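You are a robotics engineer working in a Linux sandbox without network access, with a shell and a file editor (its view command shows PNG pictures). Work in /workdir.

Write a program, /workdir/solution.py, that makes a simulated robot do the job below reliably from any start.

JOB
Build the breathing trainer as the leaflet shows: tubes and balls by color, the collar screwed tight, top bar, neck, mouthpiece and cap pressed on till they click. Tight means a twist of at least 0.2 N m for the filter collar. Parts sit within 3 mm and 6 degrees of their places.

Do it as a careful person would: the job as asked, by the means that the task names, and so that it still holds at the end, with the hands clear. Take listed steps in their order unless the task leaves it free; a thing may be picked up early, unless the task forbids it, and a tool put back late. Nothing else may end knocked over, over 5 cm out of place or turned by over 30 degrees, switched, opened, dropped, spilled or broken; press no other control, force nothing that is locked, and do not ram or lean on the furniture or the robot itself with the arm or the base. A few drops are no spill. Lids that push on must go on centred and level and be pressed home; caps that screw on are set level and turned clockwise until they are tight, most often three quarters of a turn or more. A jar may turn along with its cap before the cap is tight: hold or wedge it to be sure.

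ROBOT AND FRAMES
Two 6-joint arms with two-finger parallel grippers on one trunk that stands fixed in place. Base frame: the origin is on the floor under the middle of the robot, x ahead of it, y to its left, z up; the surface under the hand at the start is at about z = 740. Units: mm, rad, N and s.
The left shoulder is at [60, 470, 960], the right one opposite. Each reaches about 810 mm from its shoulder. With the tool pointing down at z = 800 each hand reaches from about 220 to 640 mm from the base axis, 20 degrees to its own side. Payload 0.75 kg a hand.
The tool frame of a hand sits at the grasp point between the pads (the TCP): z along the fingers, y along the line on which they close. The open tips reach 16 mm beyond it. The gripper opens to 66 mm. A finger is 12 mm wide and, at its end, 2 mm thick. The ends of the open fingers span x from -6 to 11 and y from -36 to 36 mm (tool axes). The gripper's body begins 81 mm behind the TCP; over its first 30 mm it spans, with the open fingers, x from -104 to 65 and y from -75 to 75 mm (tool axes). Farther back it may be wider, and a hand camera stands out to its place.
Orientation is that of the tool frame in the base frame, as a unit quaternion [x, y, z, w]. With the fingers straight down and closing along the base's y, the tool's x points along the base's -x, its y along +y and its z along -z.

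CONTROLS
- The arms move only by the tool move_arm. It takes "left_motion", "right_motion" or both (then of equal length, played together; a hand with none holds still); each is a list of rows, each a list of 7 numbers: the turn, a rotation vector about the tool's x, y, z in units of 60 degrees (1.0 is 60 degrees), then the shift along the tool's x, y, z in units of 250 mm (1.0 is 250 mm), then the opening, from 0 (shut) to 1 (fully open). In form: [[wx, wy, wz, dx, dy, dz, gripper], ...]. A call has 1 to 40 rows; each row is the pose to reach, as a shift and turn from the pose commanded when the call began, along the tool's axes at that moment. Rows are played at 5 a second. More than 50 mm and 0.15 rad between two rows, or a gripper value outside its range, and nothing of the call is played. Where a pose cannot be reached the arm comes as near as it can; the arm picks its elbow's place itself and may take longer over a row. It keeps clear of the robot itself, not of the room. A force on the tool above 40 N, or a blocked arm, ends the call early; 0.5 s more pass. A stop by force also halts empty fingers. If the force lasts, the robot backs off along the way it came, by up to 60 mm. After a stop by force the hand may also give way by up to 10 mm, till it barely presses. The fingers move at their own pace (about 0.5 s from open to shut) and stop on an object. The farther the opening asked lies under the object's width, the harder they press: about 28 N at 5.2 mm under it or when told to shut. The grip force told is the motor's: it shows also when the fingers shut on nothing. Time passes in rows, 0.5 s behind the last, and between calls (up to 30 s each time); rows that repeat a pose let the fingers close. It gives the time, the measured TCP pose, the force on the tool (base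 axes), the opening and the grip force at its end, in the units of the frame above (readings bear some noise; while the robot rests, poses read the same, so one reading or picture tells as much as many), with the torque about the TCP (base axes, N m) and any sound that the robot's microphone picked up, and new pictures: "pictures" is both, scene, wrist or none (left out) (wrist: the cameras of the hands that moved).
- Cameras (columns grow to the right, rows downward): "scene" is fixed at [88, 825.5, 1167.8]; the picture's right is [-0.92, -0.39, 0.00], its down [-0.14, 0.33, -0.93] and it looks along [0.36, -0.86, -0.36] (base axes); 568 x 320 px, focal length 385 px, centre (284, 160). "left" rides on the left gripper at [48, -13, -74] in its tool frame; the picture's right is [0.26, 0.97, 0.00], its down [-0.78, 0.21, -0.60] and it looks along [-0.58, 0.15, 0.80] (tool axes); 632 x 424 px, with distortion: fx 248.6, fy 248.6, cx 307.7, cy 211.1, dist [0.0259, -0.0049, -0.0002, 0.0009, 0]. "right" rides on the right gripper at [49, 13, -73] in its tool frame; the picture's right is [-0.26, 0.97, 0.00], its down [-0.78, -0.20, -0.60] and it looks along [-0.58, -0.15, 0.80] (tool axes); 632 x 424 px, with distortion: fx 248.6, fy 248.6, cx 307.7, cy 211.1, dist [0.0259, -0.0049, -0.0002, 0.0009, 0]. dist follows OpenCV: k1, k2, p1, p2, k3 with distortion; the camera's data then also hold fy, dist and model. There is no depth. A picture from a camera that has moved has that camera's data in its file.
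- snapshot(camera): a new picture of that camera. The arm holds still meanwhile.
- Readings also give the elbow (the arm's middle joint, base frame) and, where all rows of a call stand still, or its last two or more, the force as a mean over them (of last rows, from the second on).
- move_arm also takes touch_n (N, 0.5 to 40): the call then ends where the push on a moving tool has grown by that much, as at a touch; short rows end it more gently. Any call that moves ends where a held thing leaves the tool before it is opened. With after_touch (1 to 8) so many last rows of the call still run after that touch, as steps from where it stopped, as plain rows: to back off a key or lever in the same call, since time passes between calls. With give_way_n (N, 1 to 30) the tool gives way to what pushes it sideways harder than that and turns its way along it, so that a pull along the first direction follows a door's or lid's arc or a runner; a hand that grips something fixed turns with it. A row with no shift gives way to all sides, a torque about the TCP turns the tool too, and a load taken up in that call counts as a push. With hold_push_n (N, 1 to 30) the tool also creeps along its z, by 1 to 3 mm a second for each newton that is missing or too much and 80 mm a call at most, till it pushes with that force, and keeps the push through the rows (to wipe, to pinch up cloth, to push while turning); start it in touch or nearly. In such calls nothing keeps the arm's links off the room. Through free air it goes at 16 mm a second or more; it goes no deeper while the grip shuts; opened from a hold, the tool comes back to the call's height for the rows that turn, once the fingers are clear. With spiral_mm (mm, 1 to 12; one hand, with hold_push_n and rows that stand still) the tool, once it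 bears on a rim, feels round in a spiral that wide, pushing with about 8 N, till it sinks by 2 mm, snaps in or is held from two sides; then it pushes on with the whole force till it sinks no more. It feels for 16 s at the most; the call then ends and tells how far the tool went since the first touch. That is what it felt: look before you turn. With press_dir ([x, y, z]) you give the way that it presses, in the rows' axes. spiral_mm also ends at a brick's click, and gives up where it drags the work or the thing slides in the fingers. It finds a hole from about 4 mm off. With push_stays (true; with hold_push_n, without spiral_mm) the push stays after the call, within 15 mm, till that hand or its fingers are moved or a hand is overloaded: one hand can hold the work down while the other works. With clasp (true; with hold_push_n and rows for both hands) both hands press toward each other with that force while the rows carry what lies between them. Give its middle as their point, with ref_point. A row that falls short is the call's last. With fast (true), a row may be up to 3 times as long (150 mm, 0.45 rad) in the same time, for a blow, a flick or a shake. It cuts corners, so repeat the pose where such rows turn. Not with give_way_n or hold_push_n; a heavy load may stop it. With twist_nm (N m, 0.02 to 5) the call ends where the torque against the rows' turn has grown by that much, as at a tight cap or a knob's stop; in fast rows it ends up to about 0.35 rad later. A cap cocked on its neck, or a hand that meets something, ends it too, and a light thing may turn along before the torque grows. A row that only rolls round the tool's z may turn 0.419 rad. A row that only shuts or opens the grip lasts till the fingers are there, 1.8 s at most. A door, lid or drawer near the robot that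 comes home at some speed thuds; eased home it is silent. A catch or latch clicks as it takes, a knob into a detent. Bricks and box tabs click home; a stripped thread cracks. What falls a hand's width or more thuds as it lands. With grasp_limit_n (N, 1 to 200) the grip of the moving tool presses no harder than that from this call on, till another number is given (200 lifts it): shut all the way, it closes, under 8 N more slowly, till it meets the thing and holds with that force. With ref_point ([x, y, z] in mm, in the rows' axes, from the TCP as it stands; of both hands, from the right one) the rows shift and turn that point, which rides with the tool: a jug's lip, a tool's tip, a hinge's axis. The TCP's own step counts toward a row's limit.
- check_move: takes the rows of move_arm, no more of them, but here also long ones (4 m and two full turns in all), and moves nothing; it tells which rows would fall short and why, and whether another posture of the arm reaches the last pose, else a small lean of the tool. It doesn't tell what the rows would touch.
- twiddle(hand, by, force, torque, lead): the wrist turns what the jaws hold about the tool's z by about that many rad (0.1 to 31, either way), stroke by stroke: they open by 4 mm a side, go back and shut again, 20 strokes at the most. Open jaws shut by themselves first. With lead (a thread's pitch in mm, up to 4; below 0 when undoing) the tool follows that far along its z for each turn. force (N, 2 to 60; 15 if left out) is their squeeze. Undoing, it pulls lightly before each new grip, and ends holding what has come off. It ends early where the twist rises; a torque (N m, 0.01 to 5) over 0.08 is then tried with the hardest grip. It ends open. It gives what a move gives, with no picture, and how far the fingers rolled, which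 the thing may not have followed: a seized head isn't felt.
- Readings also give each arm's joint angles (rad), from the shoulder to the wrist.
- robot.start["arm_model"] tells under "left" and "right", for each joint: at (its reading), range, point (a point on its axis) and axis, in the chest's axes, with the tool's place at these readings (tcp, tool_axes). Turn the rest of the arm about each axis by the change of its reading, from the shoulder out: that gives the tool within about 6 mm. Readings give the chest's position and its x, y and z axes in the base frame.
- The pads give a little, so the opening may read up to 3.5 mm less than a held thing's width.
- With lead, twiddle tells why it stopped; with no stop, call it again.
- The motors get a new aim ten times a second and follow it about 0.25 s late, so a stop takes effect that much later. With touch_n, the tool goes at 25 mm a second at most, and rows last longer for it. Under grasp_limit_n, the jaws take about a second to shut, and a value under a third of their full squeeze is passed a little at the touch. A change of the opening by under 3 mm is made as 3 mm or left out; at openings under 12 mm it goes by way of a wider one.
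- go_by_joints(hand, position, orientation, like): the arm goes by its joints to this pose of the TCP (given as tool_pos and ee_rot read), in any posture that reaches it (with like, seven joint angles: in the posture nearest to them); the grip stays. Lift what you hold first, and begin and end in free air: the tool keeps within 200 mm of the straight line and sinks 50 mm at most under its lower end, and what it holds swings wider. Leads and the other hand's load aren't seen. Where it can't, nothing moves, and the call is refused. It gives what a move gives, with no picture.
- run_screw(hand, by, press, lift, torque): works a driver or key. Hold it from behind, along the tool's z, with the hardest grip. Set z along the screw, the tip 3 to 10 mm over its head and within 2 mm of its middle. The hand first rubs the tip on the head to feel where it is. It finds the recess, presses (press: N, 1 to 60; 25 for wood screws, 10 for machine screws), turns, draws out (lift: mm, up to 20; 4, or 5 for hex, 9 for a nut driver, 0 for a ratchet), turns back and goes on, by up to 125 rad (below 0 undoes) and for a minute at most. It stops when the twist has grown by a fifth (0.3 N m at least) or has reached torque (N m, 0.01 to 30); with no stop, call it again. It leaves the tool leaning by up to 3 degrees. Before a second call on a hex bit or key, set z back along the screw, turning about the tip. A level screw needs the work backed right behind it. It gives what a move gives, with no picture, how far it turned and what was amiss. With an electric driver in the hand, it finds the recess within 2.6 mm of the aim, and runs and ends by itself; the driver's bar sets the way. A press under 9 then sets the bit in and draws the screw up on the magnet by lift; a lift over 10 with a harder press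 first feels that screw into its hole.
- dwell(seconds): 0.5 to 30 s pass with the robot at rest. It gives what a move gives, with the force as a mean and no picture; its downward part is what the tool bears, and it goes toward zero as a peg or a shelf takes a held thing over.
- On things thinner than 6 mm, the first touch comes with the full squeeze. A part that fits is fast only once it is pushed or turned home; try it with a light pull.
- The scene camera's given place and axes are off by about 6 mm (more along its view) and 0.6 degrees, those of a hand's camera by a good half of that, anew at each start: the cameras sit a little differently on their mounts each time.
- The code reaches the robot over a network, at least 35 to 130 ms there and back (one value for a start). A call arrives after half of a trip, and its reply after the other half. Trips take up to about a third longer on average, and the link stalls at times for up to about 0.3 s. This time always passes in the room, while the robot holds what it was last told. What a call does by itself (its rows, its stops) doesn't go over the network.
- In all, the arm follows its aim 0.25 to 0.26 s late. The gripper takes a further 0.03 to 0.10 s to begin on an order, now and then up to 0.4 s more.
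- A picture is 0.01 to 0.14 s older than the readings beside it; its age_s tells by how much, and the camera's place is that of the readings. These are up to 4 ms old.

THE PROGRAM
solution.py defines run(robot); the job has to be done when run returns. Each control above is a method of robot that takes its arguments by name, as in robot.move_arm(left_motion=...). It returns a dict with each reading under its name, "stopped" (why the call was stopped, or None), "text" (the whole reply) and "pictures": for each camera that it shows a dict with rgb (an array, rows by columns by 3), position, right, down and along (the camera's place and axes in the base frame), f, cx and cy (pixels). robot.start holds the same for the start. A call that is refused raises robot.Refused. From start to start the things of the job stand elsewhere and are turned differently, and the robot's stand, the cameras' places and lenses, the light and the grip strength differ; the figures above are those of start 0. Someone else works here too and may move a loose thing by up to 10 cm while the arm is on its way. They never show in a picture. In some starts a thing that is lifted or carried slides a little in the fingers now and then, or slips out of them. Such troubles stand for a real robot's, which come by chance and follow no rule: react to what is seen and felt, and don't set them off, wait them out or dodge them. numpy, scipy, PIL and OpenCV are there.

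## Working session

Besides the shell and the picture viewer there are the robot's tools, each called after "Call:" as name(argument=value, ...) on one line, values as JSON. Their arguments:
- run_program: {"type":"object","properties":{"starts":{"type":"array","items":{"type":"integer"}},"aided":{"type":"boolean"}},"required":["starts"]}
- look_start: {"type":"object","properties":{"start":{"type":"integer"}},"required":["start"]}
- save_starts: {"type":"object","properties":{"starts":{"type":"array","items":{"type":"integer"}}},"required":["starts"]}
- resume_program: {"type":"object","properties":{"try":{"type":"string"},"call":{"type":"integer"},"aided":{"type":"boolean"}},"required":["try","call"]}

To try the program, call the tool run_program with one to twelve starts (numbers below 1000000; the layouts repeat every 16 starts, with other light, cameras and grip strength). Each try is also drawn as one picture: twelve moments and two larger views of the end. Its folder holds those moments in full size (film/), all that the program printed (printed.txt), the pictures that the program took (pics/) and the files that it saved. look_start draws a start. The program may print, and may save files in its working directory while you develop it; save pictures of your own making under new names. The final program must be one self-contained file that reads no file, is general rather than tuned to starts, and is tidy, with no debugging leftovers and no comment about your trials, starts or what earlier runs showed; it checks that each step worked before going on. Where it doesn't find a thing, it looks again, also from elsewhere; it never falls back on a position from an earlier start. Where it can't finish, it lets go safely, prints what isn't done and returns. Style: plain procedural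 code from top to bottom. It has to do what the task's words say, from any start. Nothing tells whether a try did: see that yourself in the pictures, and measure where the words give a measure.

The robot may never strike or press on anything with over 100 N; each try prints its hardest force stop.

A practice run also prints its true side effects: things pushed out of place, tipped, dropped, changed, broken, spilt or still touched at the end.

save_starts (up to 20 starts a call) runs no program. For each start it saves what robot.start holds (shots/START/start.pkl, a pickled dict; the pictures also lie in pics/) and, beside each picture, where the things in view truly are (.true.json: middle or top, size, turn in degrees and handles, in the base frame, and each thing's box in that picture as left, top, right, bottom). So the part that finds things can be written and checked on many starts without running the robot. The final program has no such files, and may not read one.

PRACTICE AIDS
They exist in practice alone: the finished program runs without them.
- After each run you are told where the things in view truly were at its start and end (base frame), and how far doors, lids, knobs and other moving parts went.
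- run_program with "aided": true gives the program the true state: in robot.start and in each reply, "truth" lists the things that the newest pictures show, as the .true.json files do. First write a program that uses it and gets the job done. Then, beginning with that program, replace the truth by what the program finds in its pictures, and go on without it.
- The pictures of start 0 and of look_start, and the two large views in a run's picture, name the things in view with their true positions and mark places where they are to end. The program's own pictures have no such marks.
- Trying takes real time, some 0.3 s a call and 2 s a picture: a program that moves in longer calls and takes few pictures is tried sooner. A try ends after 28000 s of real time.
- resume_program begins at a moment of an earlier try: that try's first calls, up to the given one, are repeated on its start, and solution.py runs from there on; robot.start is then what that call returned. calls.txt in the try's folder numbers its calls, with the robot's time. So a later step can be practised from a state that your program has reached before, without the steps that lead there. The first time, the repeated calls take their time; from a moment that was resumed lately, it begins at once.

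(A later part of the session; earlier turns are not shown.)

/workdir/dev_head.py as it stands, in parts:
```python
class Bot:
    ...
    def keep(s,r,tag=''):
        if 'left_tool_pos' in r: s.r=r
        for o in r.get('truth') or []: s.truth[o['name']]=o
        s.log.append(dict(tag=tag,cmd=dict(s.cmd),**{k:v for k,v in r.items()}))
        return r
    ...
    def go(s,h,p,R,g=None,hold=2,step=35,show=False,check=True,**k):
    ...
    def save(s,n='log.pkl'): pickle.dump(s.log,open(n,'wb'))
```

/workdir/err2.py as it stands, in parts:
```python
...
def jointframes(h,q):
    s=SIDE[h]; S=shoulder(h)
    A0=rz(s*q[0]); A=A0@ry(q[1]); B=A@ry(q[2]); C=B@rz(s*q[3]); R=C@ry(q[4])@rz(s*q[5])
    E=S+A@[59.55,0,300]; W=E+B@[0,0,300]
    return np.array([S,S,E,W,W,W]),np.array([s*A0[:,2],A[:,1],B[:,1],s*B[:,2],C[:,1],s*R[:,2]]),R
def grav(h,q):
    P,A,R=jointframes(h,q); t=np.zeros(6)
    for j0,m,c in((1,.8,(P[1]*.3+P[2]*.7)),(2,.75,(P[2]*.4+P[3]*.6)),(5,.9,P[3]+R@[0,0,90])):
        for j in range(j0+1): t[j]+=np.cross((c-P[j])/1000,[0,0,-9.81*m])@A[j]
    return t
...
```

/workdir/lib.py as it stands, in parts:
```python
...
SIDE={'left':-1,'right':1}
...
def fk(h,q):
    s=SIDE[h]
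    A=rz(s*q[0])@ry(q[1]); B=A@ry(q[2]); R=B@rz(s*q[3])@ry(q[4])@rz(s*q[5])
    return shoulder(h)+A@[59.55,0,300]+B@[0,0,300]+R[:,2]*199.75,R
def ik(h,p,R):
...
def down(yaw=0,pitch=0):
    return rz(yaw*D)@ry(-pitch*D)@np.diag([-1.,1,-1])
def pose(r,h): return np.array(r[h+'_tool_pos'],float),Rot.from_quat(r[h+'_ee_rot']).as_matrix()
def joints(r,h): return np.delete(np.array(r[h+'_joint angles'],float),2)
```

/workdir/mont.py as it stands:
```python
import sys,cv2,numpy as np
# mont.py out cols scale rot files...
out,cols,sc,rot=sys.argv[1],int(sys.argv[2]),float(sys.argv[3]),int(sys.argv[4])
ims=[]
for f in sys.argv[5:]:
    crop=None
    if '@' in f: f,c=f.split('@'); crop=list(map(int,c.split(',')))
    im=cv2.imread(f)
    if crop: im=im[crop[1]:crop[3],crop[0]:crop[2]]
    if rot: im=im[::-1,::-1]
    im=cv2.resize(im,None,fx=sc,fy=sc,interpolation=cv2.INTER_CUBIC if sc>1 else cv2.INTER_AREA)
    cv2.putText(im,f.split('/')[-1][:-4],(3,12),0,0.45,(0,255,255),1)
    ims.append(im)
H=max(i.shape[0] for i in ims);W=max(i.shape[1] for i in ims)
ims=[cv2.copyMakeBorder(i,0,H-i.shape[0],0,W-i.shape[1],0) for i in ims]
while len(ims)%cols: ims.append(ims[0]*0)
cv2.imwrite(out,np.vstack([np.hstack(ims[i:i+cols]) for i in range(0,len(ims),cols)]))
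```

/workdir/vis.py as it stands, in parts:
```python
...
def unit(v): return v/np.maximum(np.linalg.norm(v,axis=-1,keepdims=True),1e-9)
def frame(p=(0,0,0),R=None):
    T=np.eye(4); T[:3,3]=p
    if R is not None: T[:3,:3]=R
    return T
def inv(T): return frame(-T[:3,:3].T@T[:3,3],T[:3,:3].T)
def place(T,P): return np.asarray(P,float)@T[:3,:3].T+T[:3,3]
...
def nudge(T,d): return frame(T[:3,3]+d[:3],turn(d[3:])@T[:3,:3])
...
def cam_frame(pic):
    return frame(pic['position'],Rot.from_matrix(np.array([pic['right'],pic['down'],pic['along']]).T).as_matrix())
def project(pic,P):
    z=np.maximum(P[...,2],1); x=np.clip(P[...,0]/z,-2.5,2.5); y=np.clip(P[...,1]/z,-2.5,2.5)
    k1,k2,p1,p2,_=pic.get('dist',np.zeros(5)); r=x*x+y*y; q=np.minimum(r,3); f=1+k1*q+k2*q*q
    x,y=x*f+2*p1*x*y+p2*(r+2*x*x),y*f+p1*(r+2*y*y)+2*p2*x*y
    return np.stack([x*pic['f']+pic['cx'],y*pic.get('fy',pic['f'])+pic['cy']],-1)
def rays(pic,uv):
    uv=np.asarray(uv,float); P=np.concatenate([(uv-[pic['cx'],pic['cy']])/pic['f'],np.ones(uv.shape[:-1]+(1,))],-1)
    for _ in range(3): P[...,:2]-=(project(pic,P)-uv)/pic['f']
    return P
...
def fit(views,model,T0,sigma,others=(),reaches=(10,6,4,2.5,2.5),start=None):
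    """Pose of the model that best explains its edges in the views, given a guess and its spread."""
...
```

```bash
cd /workdir
python3 - <<'EOF'
from vis import *
from err2 import grav
np.set_printoptions(precision=2)
for s in(2,4):
    L=pickle.load(open(f'runs/004_start{s}/log.pkl','rb')); prev={}
    for e in L[1:]:
        h=e['tag']
        if 'reach' in e['text']: continue
        q=min(ik(h,*pose(e,h)),key=lambda a:np.abs(a-joints(e,h)).max()); qc=min(ik(h,*e['cmd'][h]),key=lambda a:np.abs(a-q).max())
        if h in prev and (s==2 or h=='left'): print(s,h[0],'moved',((qc-prev[h])/D).round(0),'lag',(qc-q)/D,'g',grav(h,q)[[1,2,4]].round(1))
        prev[h]=qc
EOF
cat > body.py <<'EOF'
def run(robot):
    b=Bot(robot)
    import io,contextlib
    with contextlib.redirect_stdout(io.StringIO()) as f:
        b.go('right',[330,-130,1000],down(0,0))
        b.go('left',[330,200,1000],down(0,0))
        b.go('left',[330,190,1040],down(-90,0))
        b.go('left',[330,150,1000],down(-90,20),pictures='both')
        for yaw in(0,45,90,135,180):
            b.go('right',[330,-110,930],down(yaw,0),pictures='both')
            b.keep(robot.snapshot(camera='left'),'snap')
        b.go('right',[330,-110,930],down(90,0),g=0.5,pictures='both');b.keep(robot.snapshot(camera='left'),'snap')
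        b.go('right',[330,-110,930],down(90,0),g=0.35,pictures='wrist')
        b.go('right',[330,-110,930],down(90,0),g=0.,pictures='wrist');b.keep(robot.snapshot(camera='left'),'snap')
        b.go('left',[330,150,900],down(-90,20),pictures='wrist')
        b.go('right',[330,-110,930],down(0,0),g=1.,pictures='wrist');b.keep(robot.snapshot(camera='left'),'snap')
    print(f.getvalue()[-1500:])
    b.save()
EOF
cat lib.py dev_head.py body.py > solution.py
```

```text
2 r moved [ 15.  39. -42.   0.   2. -45.] lag [-0.01  0.31 -0.38  0.05  0.17 -0.27] g [8.9 3.9 0. ]
2 r moved [ -3. -28.  52.   9. -53.  -9.] lag [-0.23 -0.78  0.49  0.41 -0.6  -0.4 ] g [6.2 3.7 0.4]
2 r moved [ 15.   6.  -9. -41.  16.  82.] lag [ 0.13  0.38 -0.61  0.63  0.28 -0.22] g [6.7 3.7 0.2]
2 r moved [ -8.  18. -34.  22.  32.  14.] lag [-0.28  0.35 -0.38  0.43 -0.07  0.07] g [8.5 3.9 0. ]
2 r moved [-12.  -3.   5.  20.  -3.  22.] lag [ 0.11 -1.48  0.54  0.11 -0.33  0.57] g [8.4 3.8 0. ]
2 r moved [  6.   7. -13. -10.   8. -71.] lag [ 0.08  0.13  0.08 -0.24 -0.29 -0.29] g [ 8.9  3.9 -0. ]
2 r moved [ -9. -14.  27.  19. -23. -98.] lag [-0.08 -0.96  0.07  0.27 -0.06 -0.13] g [7.7 3.8 0.1]
2 r moved [ 11.  13. -24. -19.  21. -20.] lag [ 0.05  0.3  -0.13  0.   -0.18 -0.3 ] g [ 8.8  3.9 -0. ]
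2 r moved [  9.  -7.  13. -15. -10. -16.] lag [ 0.01 -1.47  0.8   0.2  -0.69 -0.12] g [8.3 3.8 0. ]
2 r moved [ -9.   8. -16.  15.  11.  56.] lag [-0.11  0.42 -0.28  0.23 -0.16  0.4 ] g [ 8.9  3.9 -0. ]
2 r moved [ -5. -34.  68.  72. -73. -34.] lag [ 0.02 -0.58  0.19 -0.68 -0.22  0.69] g [5.1 3.4 0.1]
2 r moved [-11.  -1. -21. -72.  61.  88.] lag [-0.15  0.53 -0.72 -0.29  0.43  0.22] g [5.1 3.7 0. ]
2 r moved [ -8.  40. -37.   0.  -3.  -8.] lag [-0.08  0.82 -1.1  -0.36  0.37 -0.03] g [8.9 3.6 0. ]
2 r moved [  1. -17.  43. -14. -61.  14.] lag [ 0.3  -0.88  0.27 -5.56 -0.27  5.63] g [7.  3.  0.4]
2 r moved [  8.   3. -17.  14.  49.  -6.] lag [ 0.09  0.46 -0.33 -0.07  0.02  0.29] g [7.4 3.2 0. ]
2 r moved [   5.  -12.   35. -113.  -45.  115.] lag [-0.06 -0.76  0.59 -2.6   0.13  2.38] g [ 5.6  2.5 -0.2]
2 r moved [   1.   -3.  -10.  113.   34. -110.] lag [ 0.28  0.18 -0.6   0.02  0.68  0.28] g [5.4 2.7 0. ]
2 r moved [  11.   -8.   30. -125.  -25.  134.] lag [ 0.2   0.63  0.38 -0.01  0.12  0.04] g [ 3.8  1.9 -0.4]
2 l moved [ 32.  33. -17.   0. -47. -28.] lag [ 0.12  0.29 -0.57  0.    0.24 -0.01] g [7.7 4.  0.4]
2 l moved [ 10.  11. -21. -22.  24.  59.] lag [ 0.1   0.14 -0.05  0.21 -0.   -0.39] g [8.8 4.  0.2]
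2 l moved [ -17.    4.   -8.   38.    6. -111.] lag [-0.13  0.58 -0.78  0.26  0.52 -0.23] g [9.1 4.1 0.2]
2 l moved [-13. -37.  46. -16.   3.  62.] lag [ 0.1  -0.75  0.39 -0.44  0.29  0.64] g [ 5.3  3.7 -0. ]
2 l moved [ -6.  20. -19.  -1. -17.  -5.] lag [ 0.08 -0.04  0.18 -1.01 -0.73  0.26] g [7.5 3.9 0.2]
2 l moved [  1. -12.  28.  -8. -36.   8.] lag [ 0.41 -0.9   0.14 -2.96  0.07  2.55] g [6.  3.5 0.4]
2 l moved [  9.  19. -39.   5.  40.   3.] lag [ 0.01  0.45 -0.44 -0.35 -0.    0.2 ] g [8.2 4.  0.2]
2 l moved [  3. -13.  30. -21. -34.  22.] lag [ 0.18 -1.03  0.52 -0.96 -0.31  0.92] g [6.8 3.6 0.4]
2 l moved [-16.  -6.  -1.  25.  24. -37.] lag [ 0.1  -1.08 -0.09 -0.92  0.02  0.3 ] g [6.2 3.6 0.2]
2 l moved [  0. -11.  25.  -1. -34.   1.] lag [ 0.38 -0.56  0.18 -2.68 -0.03  2.44] g [4.6 3.4 0.5]
2 l moved [25.  1. -7. -9. 28. 31.] lag [ 0.23  0.42 -0.48  0.18  0.6   0.13] g [4.6 3.4 0.2]
2 l moved [ 12. -10.  19. -44. -15.  50.] lag [ 0.23 -0.37  0.43  0.9  -0.06 -0.97] g [3.3 3.2 0.1]
4 l moved [ 31.  50. -50.   0.   1. -29.] lag [ 0.12  0.11  0.02 -0.1  -0.07 -0.12] g [9.1 3.9 0. ]
4 l moved [ -1. -29.  53.   3. -54.  -3.] lag [-0.17 -0.64  0.18  0.05 -0.21 -0.02] g [6.3 3.7 0.4]
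4 l moved [ 12.   9. -16. -27.  22.  67.] lag [ 0.11  0.43 -0.47  0.16  0.05 -0.05] g [7.2 3.8 0.2]
4 l moved [ -20.    4.   -7.   43.    6. -122.] lag [-0.05  0.21 -0.21  0.16 -0.16 -0.02] g [7.6 3.9 0.1]
4 l moved [-10. -22.  21. -19.  13.  69.] lag [-0.22 -0.59  0.23 -0.22  0.46  0.25] g [5.2 3.7 0. ]
4 l moved [-14.  41. -53.   1.  -3. -14.] lag [ 0.03 -0.1  -0.15 -0.46 -0.16 -0.05] g [9.5 4.1 0.2]
4 l moved [ -1. -17.  38.   6. -41.  -7.] lag [-0.11 -1.36  0.29 -0.54 -0.25  0.26] g [8.  3.8 0.4]
4 l moved [  6.  28. -58.  -8.  49.  12.] lag [ 0.   -0.55  0.81 -0.34 -0.54 -0.03] g [10.2  4.2  0.2]
4 l moved [ -0. -22.  47.   0. -45.  -0.] lag [-0.11 -1.39  0.4  -0.77 -0.52  0.22] g [8.6 4.  0.4]
4 l moved [-14.   6. -16.   4.  31. -15.] lag [ 0.02  0.47 -0.86 -0.52  0.04 -0.1 ] g [9.  4.  0.2]
4 l moved [ -3. -15.  32.  19. -35. -19.] lag [-0.25 -1.25  0.31 -0.81 -0.53  0.31] g [7.5 3.7 0.4]
4 l moved [ 29. -23.  27. -28.  13.  51.] lag [ 0.08 -0.5   0.35 -0.27  0.12  0.07] g [4.6 3.4 0.2]
4 l moved [  6. -12.  21. -38. -24.  41.] lag [ 0.04 -0.1   0.42 -0.46 -0.18  0.08] g [3.  3.3 0.3]
```

Call:
run_program(starts=[4])

```text
start 4: the program ran to its end; ended at 34 s after 22 calls; force stops 0; side effects: none; picture: runs/005_start4/film.png
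truly, at the start (base frame, mm): trainer base middle [337.0, 24.0, 807.0], turned -21.0 degrees; red banded tube middle [612.0, 203.0, 792.0], turned 159.0 degrees; red float ball middle [441.0, 171.0, 758.0], turned -49.0 degrees; yellow banded tube middle [622.0, 146.0, 755.0], turned 86.0 degrees; yellow float ball middle [428.0, 339.0, 758.0], turned -134.0 degrees; green banded tube middle [619.0, 290.0, 755.0], turned -87.0 degrees; green float ball middle [450.0, 243.0, 758.0], turned 167.0 degrees; pleated filter middle [575.0, -284.0, 751.0], turned -100.0 degrees; top bar middle [340.0, 235.0, 757.0], turned -90.0 degrees; filter collar middle [557.0, -161.0, 763.0], turned -8.0 degrees; ribbed neck middle [541.0, -352.0, 752.0], turned 142.0 degrees; mouthpiece middle [444.0, -124.0, 758.0], turned -62.0 degrees; dust cap middle [387.0, -214.0, 755.0], turned -43.0 degrees; trainer board middle [420.0, 30.0, 745.0], turned -90.0 degrees
truly, at the end (base frame, mm): trainer base middle [337.0, 24.0, 807.0], turned -21.0 degrees; red banded tube middle [612.0, 203.0, 792.0], turned 159.0 degrees; red float ball middle [441.0, 171.0, 758.0], turned -49.0 degrees; yellow banded tube middle [622.0, 146.0, 755.0], turned 86.0 degrees; yellow float ball middle [428.0, 339.0, 758.0], turned -134.0 degrees; green banded tube middle [619.0, 290.0, 755.0], turned -87.0 degrees; green float ball middle [450.0, 243.0, 758.0], turned 167.0 degrees; pleated filter middle [575.0, -284.0, 751.0], turned -100.0 degrees; top bar middle [340.0, 235.0, 757.0], turned -90.0 degrees; filter collar middle [557.0, -161.0, 763.0], turned -8.0 degrees; ribbed neck middle [541.0, -352.0, 752.0], turned 142.0 degrees; mouthpiece middle [444.0, -124.0, 758.0], turned -62.0 degrees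; dust cap middle [387.0, -214.0, 755.0], turned -43.0 degrees; trainer board middle [420.0, 30.0, 745.0], turned -90.0 degrees
1.6 go right [ 330. -130. 1000.] err [ 2.1 -1.1  4.8] [ 0.5 -0.3  0.1] F [-1.1, 0.6, 3.7] open 65.9 None
3.1 go left [ 330.  200. 1000.] err [ 0.6 -0.6 -2.9] [0.5 0.7 0. ] F [5.4, -5.5, 1.6] open 65.9 None
6.9 go left [ 330.  190. 1040.] err [-0.3  1.8 -3.1] [0.2 0.4 0.3] F [-2.4, 3.6, -3.5] open 65.9 None
8.5 go left [ 330.  150. 1000.] err [-0.2 -1.  -3. ] [ 0.7  0.3 -0.4] F [4.1, -5.7, 1.1] open 65.9 None
10.2 go right [ 330. -110.  930.] err [1.7 0.2 6.2] [ 0.3 -0.2  0.2] F [1.0, 0.6, 1.6] open 65.9 None
12.8 go right [ 330. -110.  930.] err [1.7 0.5 3.4] [ 0.4 -0.3 -0.3] F [0.3, 0.2, 1.3] open 65.9 None
15.4 go right [ 330. -110.  930.] err [1.5 0.7 2.7] [ 0.3 -0.3 -0.4] F [1.1, 2.0, 3.0] open 65.9 None
18.0 go right [ 330. -110.  930.] err [1.3 0.3 1.9] [ 0.2 -0.2 -0. ] F [0.7, 1.2, 2.1] open 65.9 None
20.7 go right [ 330. -110.  930.] err [1.2 0.  1.7] [ 0.1 -0.1 -0.3] F [-0.8, -1.4, 0.6] open 65.9 None
24.6 go right [ 330. -110.  930.] err [1.1 0.  1.5] [ 0.1 -0.2 -0.1] F [0.9, 1.7, 1.2] open 33.1 None
26.2 go right [ 330. -110.  930.] err [1.  0.  1.3] [ 0.1 -0.2 -0.1] F [0.1, 1.1, 2.3] open 23.0 None
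27.7 go right [ 330. -110.  930.] err [ 1.  -0.1  1.1] [ 0.1 -0.2 -0.1] F [0.3, 1.4, 2.0] open 0.0 None
29.5 go left [330. 150. 900.] err [ 1.2 -1.3  6.1] [-0.3 -0.5 -0.2] F [0.6, -1.1, 2.0] open 65.9 None
33.3 go right [ 330. -110.  930.] err [0.7 0.  0.7] [ 0.1 -0.2  0.3] F [-1.8, -2.5, -0.2] open 65.9 None
```

```bash
cd /workdir; python3 - <<'EOF'
from vis import *
L=pickle.load(open('runs/005_start4/log.pkl','rb'))
ims=[];sc=[]
for i,e in enumerate(L):
    p=e.get('pictures') or {}
    if e['tag']=='snap' : im=p['left']['rgb'][::-1,::-1,::-1]; ims.append(np.ascontiguousarray((255*(im/255.)**.6).astype(np.uint8)[40:424,100:560]))
    if 'scene' in p and i: sc.append(cv2.resize((255*(p['scene']['rgb'][:200,130:330,::-1]/255.)**.6).astype(np.uint8),None,fx=2.3,fy=2.3,interpolation=cv2.INTER_CUBIC))
print(len(ims),len(sc))
cv2.imwrite('v/a.png',np.vstack([np.hstack(ims[:4]),np.hstack(ims[4:8]),np.hstack(sc[1:5])]))
EOF
```

```text
8 7
```

View /workdir/v/a.png

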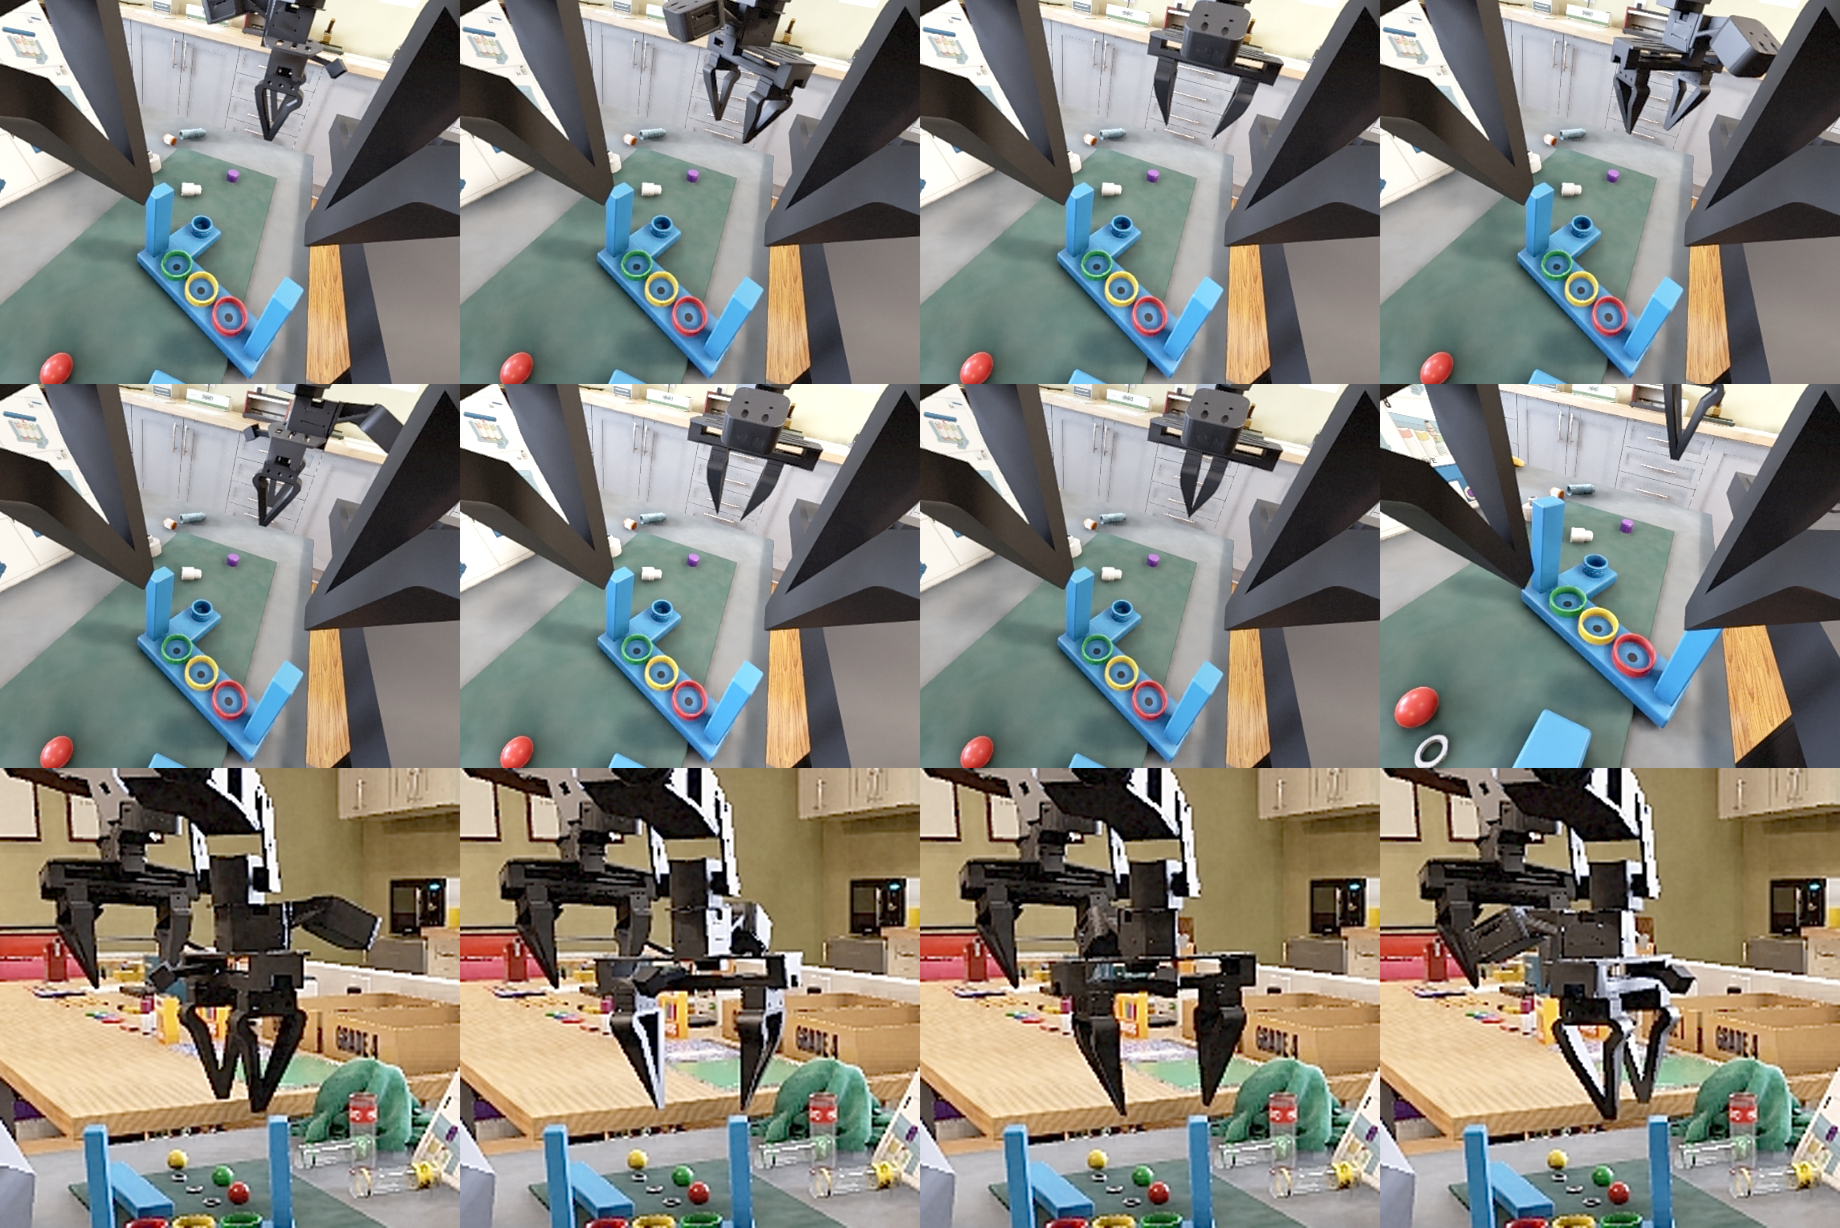

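```bash
cd /workdir; python3 - <<'EOF'
from vis import *
L=pickle.load(open('runs/005_start4/log.pkl','rb'))
ims=[]
for i,e in enumerate(L):
    p=e.get('pictures') or {}
    if e['tag']=='right' and 'right' in p:
        print(i,e['right_opening']); 
        ims.append(cv2.resize((255*(p['right']['rgb'][:,:,::-1]/255.)**.55).astype(np.uint8),None,fx=1.5,fy=1.5,interpolation=cv2.INTER_CUBIC))
cv2.imwrite('v/a.png',np.vstack([np.hstack([ims[2],ims[5]]),np.hstack([ims[6],ims[7]])]))
EOF
```

```text
5 65.9
7 65.9
9 65.9
11 65.9
13 65.9
15 33.1
17 23.0
18 0.0
21 65.9
```

View /workdir/v/a.png

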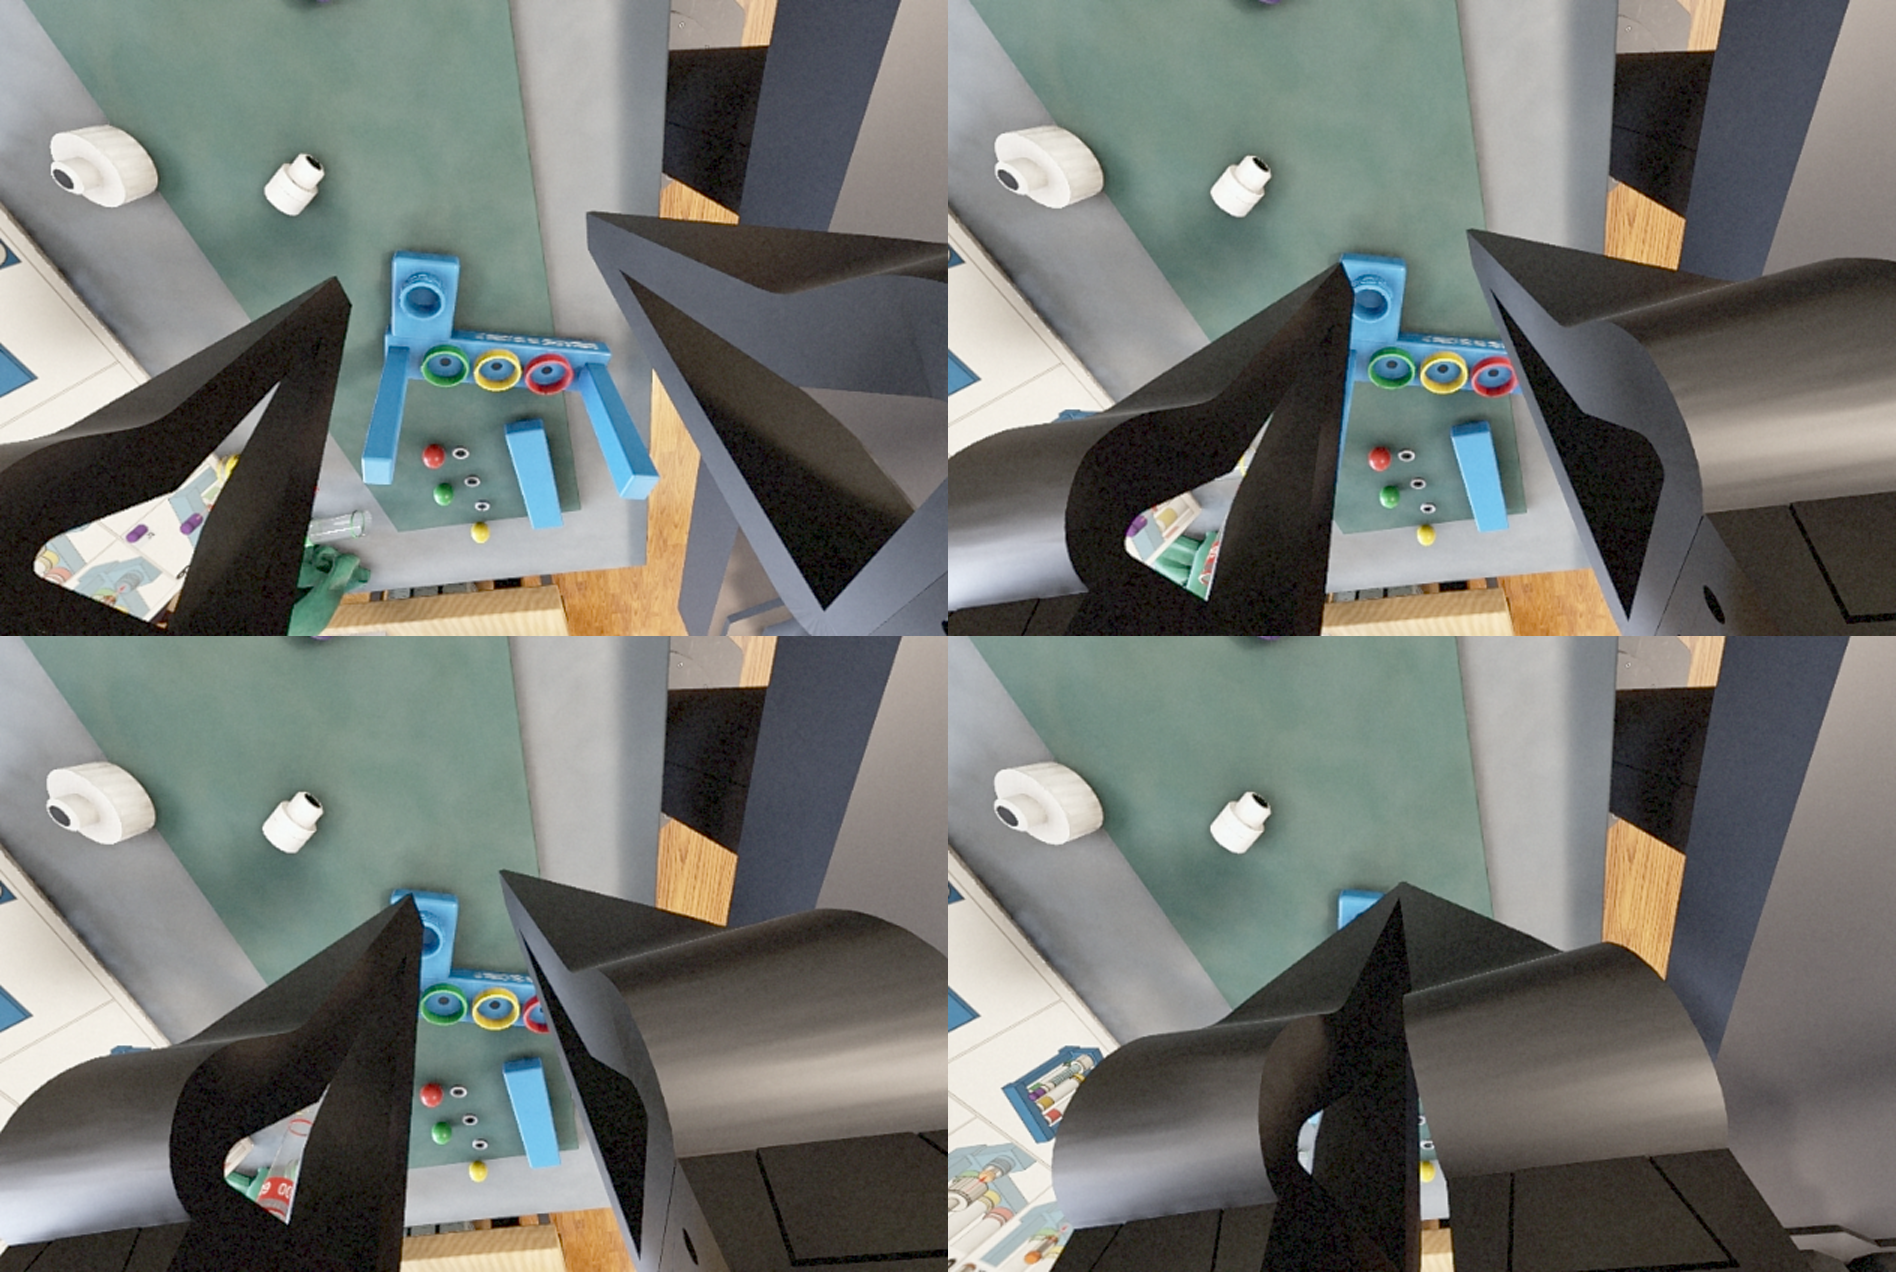

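```bash
cd /workdir; cat > fing.py <<'EOF'
from vis import *
from scipy.optimize import least_squares
np.set_printoptions(precision=2)
L=pickle.load(open('runs/005_start4/log.pkl','rb')); e=L[9]; pic=e['pictures']['right']
M=inv(frame(*pose(e,'right')))@cam_frame(pic)
U=lambda p,o:(np.array(p)-o+.5)/1.5-.5
obs=[(65.9,(0,0),{1:[(587,213),(588,247),(810,636),(948,240),(620,268),(826,610)],-1:[(335,277),(351,305),(288,636),(40,440),None,None]}),
(33.1,(948,0),{1:[(1467,231),(1470,262),(1622,636),(1740,284),(1490,287),(1628,620)],-1:[(1341,262),(1353,290),(1322,636),(1085,421),None,None]}),
(23,(0,636),{1:[(500,871),(505,900),(628,1272),(730,927),(521,927),(639,1260)],-1:[(413,893),(422,921),(405,1272),(172,1050),None,None]})]
def res(x):
    C=inv(nudge(M,np.r_[x[:3],x[3],0,x[4]])); w,y0,a1,a2,b2,t=x[5:11]; r=[]
    for o,off,d in obs:
        for s,p in d.items():
            f=lambda X,dy,Z:project(pic,place(C,[X,s*(o/2+y0+dy),Z]))
            def line(A,B,q): n=unit(B-A)[::-1]*[1,-1]; return [(U(q,off)-A)@n]
            r+=list(f(3+w,0,16)-U(p[0],off))+list(f(3-w,0,16)-U(p[1],off))
            r+=line(f(3-w,0,16),f(a1,0,-50),p[2])+line(f(3+w,t,16),f(a2,b2,-35),p[3])
            if p[4]: r+=list(f(x[11],0,x[12])-U(p[4],off))+list(f(x[13],0,x[14])-U(p[5],off))
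    return np.r_[r,(t-1)*2]
s=least_squares(res,[0,0,0,0,0,5,0,-15,20,15,1,0,5,-10,-50]);print(s.x,np.std(s.fun),M[:3,3])
# bulge outline: back-project onto inner plane
C=nudge(M,np.r_[s.x[:3],s.x[3],0,s.x[4]])
for name,o,off,pts in(('inner outline -y',-23/2,(0,636),[(413,893),(300,1030),(230,1052),(190,1085),(170,1150),(180,1210),(200,1240)]),('inner +y',33.1/2,(948,0),[(1562,325),(1620,330),(1670,390),(1700,500)])):
    d=rays(pic,U(pts,off))@C[:3,:3].T; print(name,C[:3,3]+d*((o-C[1,3])/d[:,1])[:,None])
EOF
python3 fing.py
```

```text
[  6.52  -4.73 -12.31  -0.05  -0.02   5.2    3.81 -10.04  22.76  12.47   0.98   5.69 -11.37  -4.83 -71.94] 2.4455991627094265 [ 48.98  12.74 -73.65]
inner outline -y [[ 11.96 -11.5    7.85]
 [ 33.37 -11.5  -61.27]
 [ 38.95 -11.5  -68.17]
 [ 40.26 -11.5  -71.62]
 [ 39.16 -11.5  -74.87]
 [ 36.69 -11.5  -76.83]
 [ 34.46 -11.5  -77.51]]
inner +y [[ 35.25  16.55 -63.22]
 [ 41.08  16.55 -71.08]
 [ 41.06  16.55 -75.25]
 [ 37.44  16.55 -78.18]]
```

```bash
cd /workdir; cat > fing.py <<'EOF'
from vis import *
from scipy.optimize import least_squares
np.set_printoptions(precision=2)
L=pickle.load(open('runs/005_start4/log.pkl','rb')); e=L[9]; pic=e['pictures']['right']
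M=inv(frame(*pose(e,'right')))@cam_frame(pic)
U=lambda p,o:(np.array(p)-o+.5)/1.5-.5
obs=[(65.9,(0,0),{1:[(587,213),(588,247),(620,268),(826,610),(778,293)],-1:[(335,277),(351,305),None,None,(165,412)]}),
(33.1,(948,0),{1:[(1467,231),(1470,262),(1490,287),(1628,620),(1562,325)],-1:[(1341,262),(1353,290),None,None,(1210,400)]}),
(23,(0,636),{1:[(500,871),(505,900),(521,927),(639,1260),(570,972)],-1:[(413,893),(422,921),None,None,(300,1030)]}),
(0,(948,636),{1:[(1404,882),None,None,None,(1402,997)],-1:[(1402,882),None,None,None,(1335,1012)]})]
for s in(1,-1):
  for k in range(5):
    ob=[(o,U(d[s][k],off)) for o,off,d in obs if d[s][k]]
    if len(ob)<2: continue
    r=least_squares(lambda x:np.concatenate([project(pic,place(inv(M),x+[0,s*o/2,0]))-u for o,u in ob]),[0,0,0.]); print(s,k,r.x,r.fun.round(1))
EOF
python3 fing.py
```

```text
1 0 [ 8.32  0.48 14.2 ] [-0.1  0.4  0.4 -0.5 -0.2  0.1 -0.2 -0.1]
1 1 [-0.05 -0.06 13.42] [-0.3 -0.5  0.8 -0.5 -0.5  1.1]
1 2 [ 2.17  2.41 -3.3 ] [-0.   0.7  0.6 -0.7 -0.6 -0. ]
1 3 [-16.12   7.75 -57.72] [ 0.   0.5  0.1  0.1 -0.2 -0.7]
1 4 [ 20.93   5.25 -42.11] [ 2.8  0.7 -2.5  1.6 -5.   0.4  4.6 -3. ]
-1 0 [ 8.94  0.45 12.45] [ 0.1 -0.7  0.2 -0.1 -0.8  0.2  0.6  0.6]
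-1 1 [-0.98 -0.12 13.99] [-0.3 -1.4  0.1  0.3  0.2  1. ]
-1 4 [ 18.11  -5.91 -39.51] [-1.8  4.4  3.7 -1.5  1.1 -2.  -2.8 -0.7]
```

```bash
cd /workdir; cat > stiff.py <<'EOF'
from vis import *
from err2 import grav,jointframes
np.set_printoptions(precision=2)
def jacobian(h,q):
    P,A,R=jointframes(h,q); p=fk(h,q)[0]
    return np.vstack([np.cross(A,(p-P)/1000).T,A.T])
if __name__=='__main__':
  for f in('004_start2','004_start4','004_start11','005_start4'):
    L=pickle.load(open(f'runs/{f}/log.pkl','rb')); X=[];Y=[]
    for e in L[1:]:
        h=e['tag']
        if h not in SIDE or 'reach' in e['text']: continue
        q=min(ik(h,*pose(e,h)),key=lambda a:np.abs(a-joints(e,h)).max()); qc=min(ik(h,*e['cmd'][h]),key=lambda a:np.abs(a-q).max())
        if abs(q[4])<.6: continue
        X.append(qc-q); Y.append(jacobian(h,q).T@np.r_[e[h+'_force'],e[h+'_ft_torque']])
    X=np.array(X);Y=np.array(Y)
    k=np.array([np.polyfit(X[:,j],Y[:,j],1) for j in range(6)])
    print(f,'K',k[:,0],'off',k[:,1],'corr',np.array([np.corrcoef(X[:,j],Y[:,j])[0,1] for j in range(6)]),'tau max',np.abs(Y).max(0))
EOF
python3 stiff.py
cat > body.py <<'EOF'
def run(robot):
    b=Bot(robot); h='right'
    np.set_printoptions(precision=2)
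    def qm(r): return min(ik(h,*pose(r,h)),key=lambda a:np.abs(a-joints(r,h)).max())
    def rep(tag,r,q):
        print(tag,r['time_s'],'lag',(q-qm(r))/D,'err',pose(r,h)[0]-fk(h,q)[0],'F',r[h+'_force'],r[h+'_ft_torque'])
    def jump(q):
        p,R=fk(h,q); t=time.time()
        r=b.keep(robot.go_by_joints(hand=h,position=list(p),orientation=list(Rot.from_matrix(R).as_quat()),like=list(np.insert(q,2,0))))
        b.cmd[h]=(p,R); rep('jump %.1fs'%(time.time()-t),r,q); return r
    def play(qs):
        p0,R0=b.cmd[h]; rows=[]
        for q in qs:
            p,R=fk(h,q); rows.append(list(Rot.from_matrix(R0.T@R).as_rotvec()/(np.pi/3))+list(R0.T@(p-p0)/250)+[1])
        r=b.keep(robot.move_arm(right_motion=rows)); b.cmd[h]=(p,R); return r
    qa=ik(h,np.array([380,-100,930.]),down(45,10))[0]; qb=ik(h,np.array([300,-300,1000.]),down(0,0))[0]
    r=jump(qa); print(r['text'][-300:])
    for i in range(6):
        t=time.time(); r=b.keep(robot.dwell(seconds=2)); rep('dwell %.1f'%(time.time()-t),r,qa)
    for amp in (1.,1.6):
      for sg in (1,-1):
        jump(qb if sg>0 else ik(h,np.array([400,-60,900.]),down(70,10))[0]); jump(qa)
        a=np.array([.2,.8,.6,.4,.4,.3])*D*amp
        r=play([qa+a*s for s in(1.5,-1.3,1.1,-.9,.7,-.5,.3,-.1,0)]); rep('dither',r,qa)
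    for k in(1.,1.6):
      for sg in (1,-1):
        jump(qb if sg>0 else ik(h,np.array([400,-60,900.]),down(70,10))[0]); r=jump(qa)
        for i in range(3):
            e=qa-qm(r); r=play([qa+k*e]*3+[qa]); rep('pulse %.1f'%k,r,qa)
    jump(qb); jump(qb+[0,0,0,.3,-1.9,0]); jump(qb+[0,0,0,0,0,2.])
    b.save()
EOF
cat lib.py dev_head.py body.py > solution.py
```

```text
004_start2 K [ -24.2     7.15 -173.61    0.98   55.09   -2.97] off [-0.05  0.47  0.32  0.01  0.44  0.  ] corr [-0.2   0.18 -0.72  0.05  0.26 -0.47] tau max [0.72 1.49 2.94 0.3  2.13 0.07]
004_start4 K [-59.34  13.55 -19.75  -4.29 -56.65   0.49] off [-0.    0.8   1.26  0.01  0.74 -0.  ] corr [-0.23  0.21 -0.12 -0.17 -0.26  0.06] tau max [0.89 2.43 3.82 0.25 3.09 0.07]
004_start11 K [-12.49  12.47 -52.    -0.82 -36.25  -1.39] off [-0.04  0.57  0.88 -0.02  0.29 -0.01] corr [-0.1   0.15 -0.29 -0.04 -0.19 -0.24] tau max [0.62 1.94 3.23 0.23 2.49 0.07]
005_start4 K [ -15.13  -45.46 -155.92   31.63   69.09   -0.29] off [ 0.11 -0.46 -0.01 -0.04  0.06 -0.01] corr [-0.15 -0.49 -0.75  0.61  0.57 -0.05] tau max [0.57 1.45 2.21 0.28 1.32 0.05]
```

Call:
run_program(starts=[4], aided=true)

```text
start 4: the program crashed; ended at 31 s after 16 calls; force stops 0; side effects: none; picture: runs/006_start4/film.png
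truly, at the start (base frame, mm): trainer base middle [337.0, 24.0, 807.0], turned -21.0 degrees; red banded tube middle [612.0, 203.0, 792.0], turned 159.0 degrees; red float ball middle [441.0, 171.0, 758.0], turned -49.0 degrees; yellow banded tube middle [622.0, 146.0, 755.0], turned 86.0 degrees; yellow float ball middle [428.0, 339.0, 758.0], turned -134.0 degrees; green banded tube middle [619.0, 290.0, 755.0], turned -87.0 degrees; green float ball middle [450.0, 243.0, 758.0], turned 167.0 degrees; pleated filter middle [575.0, -284.0, 751.0], turned -100.0 degrees; top bar middle [340.0, 235.0, 757.0], turned -90.0 degrees; filter collar middle [557.0, -161.0, 763.0], turned -8.0 degrees; ribbed neck middle [541.0, -352.0, 752.0], turned 142.0 degrees; mouthpiece middle [444.0, -124.0, 758.0], turned -62.0 degrees; dust cap middle [387.0, -214.0, 755.0], turned -43.0 degrees; trainer board middle [420.0, 30.0, 745.0], turned -90.0 degrees
truly, at the end (base frame, mm): trainer base middle [337.0, 24.0, 807.0], turned -21.0 degrees; red banded tube middle [612.0, 203.0, 792.0], turned 159.0 degrees; red float ball middle [441.0, 171.0, 758.0], turned -49.0 degrees; yellow banded tube middle [622.0, 146.0, 755.0], turned 86.0 degrees; yellow float ball middle [428.0, 339.0, 758.0], turned -134.0 degrees; green banded tube middle [619.0, 290.0, 755.0], turned -87.0 degrees; green float ball middle [450.0, 243.0, 758.0], turned 167.0 degrees; pleated filter middle [575.0, -284.0, 751.0], turned -100.0 degrees; top bar middle [340.0, 235.0, 757.0], turned -90.0 degrees; filter collar middle [557.0, -161.0, 763.0], turned -8.0 degrees; ribbed neck middle [541.0, -352.0, 752.0], turned 142.0 degrees; mouthpiece middle [444.0, -124.0, 758.0], turned -62.0 degrees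; dust cap middle [387.0, -214.0, 755.0], turned -43.0 degrees; trainer board middle [420.0, 30.0, 745.0], turned -90.0 degrees; trainer leaflet middle [775.0, 21.0, 873.0], turned -96.0 degrees
9.9]
chest axes: [[1.0, 0.0, 0.0], [0.0, 1.0, 0.0], [0.0, 0.0, 1.0]]
dwell 3.0 4.1 lag [-0.13 -0.4  -0.21 -0.01 -0.08 -0.29] err [-1.9 -0.4 -4.6] F [-0.1, -0.8, 1.7] [-0.07, 0.14, -0.04]
dwell 2.7 6.7 lag [-0.12 -0.43 -0.26 -0.02  0.   -0.27] err [-1.8 -0.5 -5.1] F [-0.5, -0.5, 2.1] [-0.06, 0.13, 0.0]
dwell 3.4 9.4 lag [-0.1  -0.5  -0.24 -0.08 -0.06 -0.27] err [-1.9 -0.6 -5.6] F [0.6, -1.5, 1.6] [-0.06, 0.1, -0.03]
dwell 3.0 12.2 lag [-0.1  -0.5  -0.33 -0.07  0.04 -0.28] err [-2.  -0.7 -6.1] F [-1.1, 0.4, 2.1] [-0.06, 0.08, -0.02]
dwell 3.3 14.8 lag [-0.11 -0.6  -0.23 -0.02 -0.12 -0.31] err [-2.  -0.8 -6.5] F [-0.3, -0.7, 0.9] [-0.04, 0.05, -0.02]
dwell 2.6 17.4 lag [-0.15 -0.5  -0.43  0.16  0.02 -0.42] err [-2.1 -1.3 -6.6] F [-0.7, -0.7, 0.9] [-0.02, 0.07, 0.02]
jump 2.6s 18.9 lag [-0.29 -1.1   0.07  0.23  0.16 -0.11] err [ 0.9  1.5 -5.3] F [3.4, 3.9, 0.7] [0.06, -0.16, -0.01]
jump 2.2s 20.4 lag [ 0.05 -0.09 -1.17 -0.24  0.02  0.19] err [-4.1 -4.3 -7.3] F [-3.9, -5.0, -0.1] [-0.13, 0.12, 0.0]
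dither 22.9 lag [ 0.06 -0.78 -0.52 -0.02 -0.05  0.22] err [-1.8 -2.8 -9.6] F [0.2, 0.0, 0.1] [-0.03, 0.03, 0.01]
jump 2.0s 24.0 lag [-0.24 -0.24 -1.08  0.41  0.38 -0.28] err [-3.6 -2.7 -8.1] F [-5.0, -5.4, 0.4] [0.06, -0.12, -0.02]
jump 1.5s 25.2 lag [ 0.22 -1.98  0.24 -0.26 -0.29  0.21] err [  0.1  -1.5 -15.7] F [5.9, 6.0, -1.4] [0.07, 0.01, -0.03]
dither 27.6 lag [ 0.02 -1.41 -0.59  0.06  0.23 -0.12] err [ -1.8  -2.6 -15.1] F [4.3, 4.4, -0.6] [-0.11, 0.1, -0.02]
jump 2.1s 29.1 lag [-0.04 -0.94 -0.15  0.02  0.52  0.41] err [ 1.3  1.1 -5.6] F [4.1, 3.0, 0.4] [0.08, -0.14, 0.01]
jump 2.7s 30.7 lag [-0.07 -0.18 -0.93 -0.09 -0.2  -0.24] err [-4.2 -3.6 -6.8] F [-3.4, -4.6, -0.7] [-0.07, 0.13, -0.04]
Traceback (most recent call last):
  File "solution.py", line 86, in run
    r=play([qa+a*s for s in(1.5,-1.3,1.1,-.9,.7,-.5,.3,-.1,0)]); rep('dither',r,qa)
  File "solution.py", line 77, in play
    r=b.keep(robot.move_arm(right_motion=rows)); b.cmd[h]=(p,R); return r
             ~~~~~~~~~~~~~~^^^^^^^^^^^^^^^^^^^
Refused: row 2 steps farther than a row can; nothing moved
```

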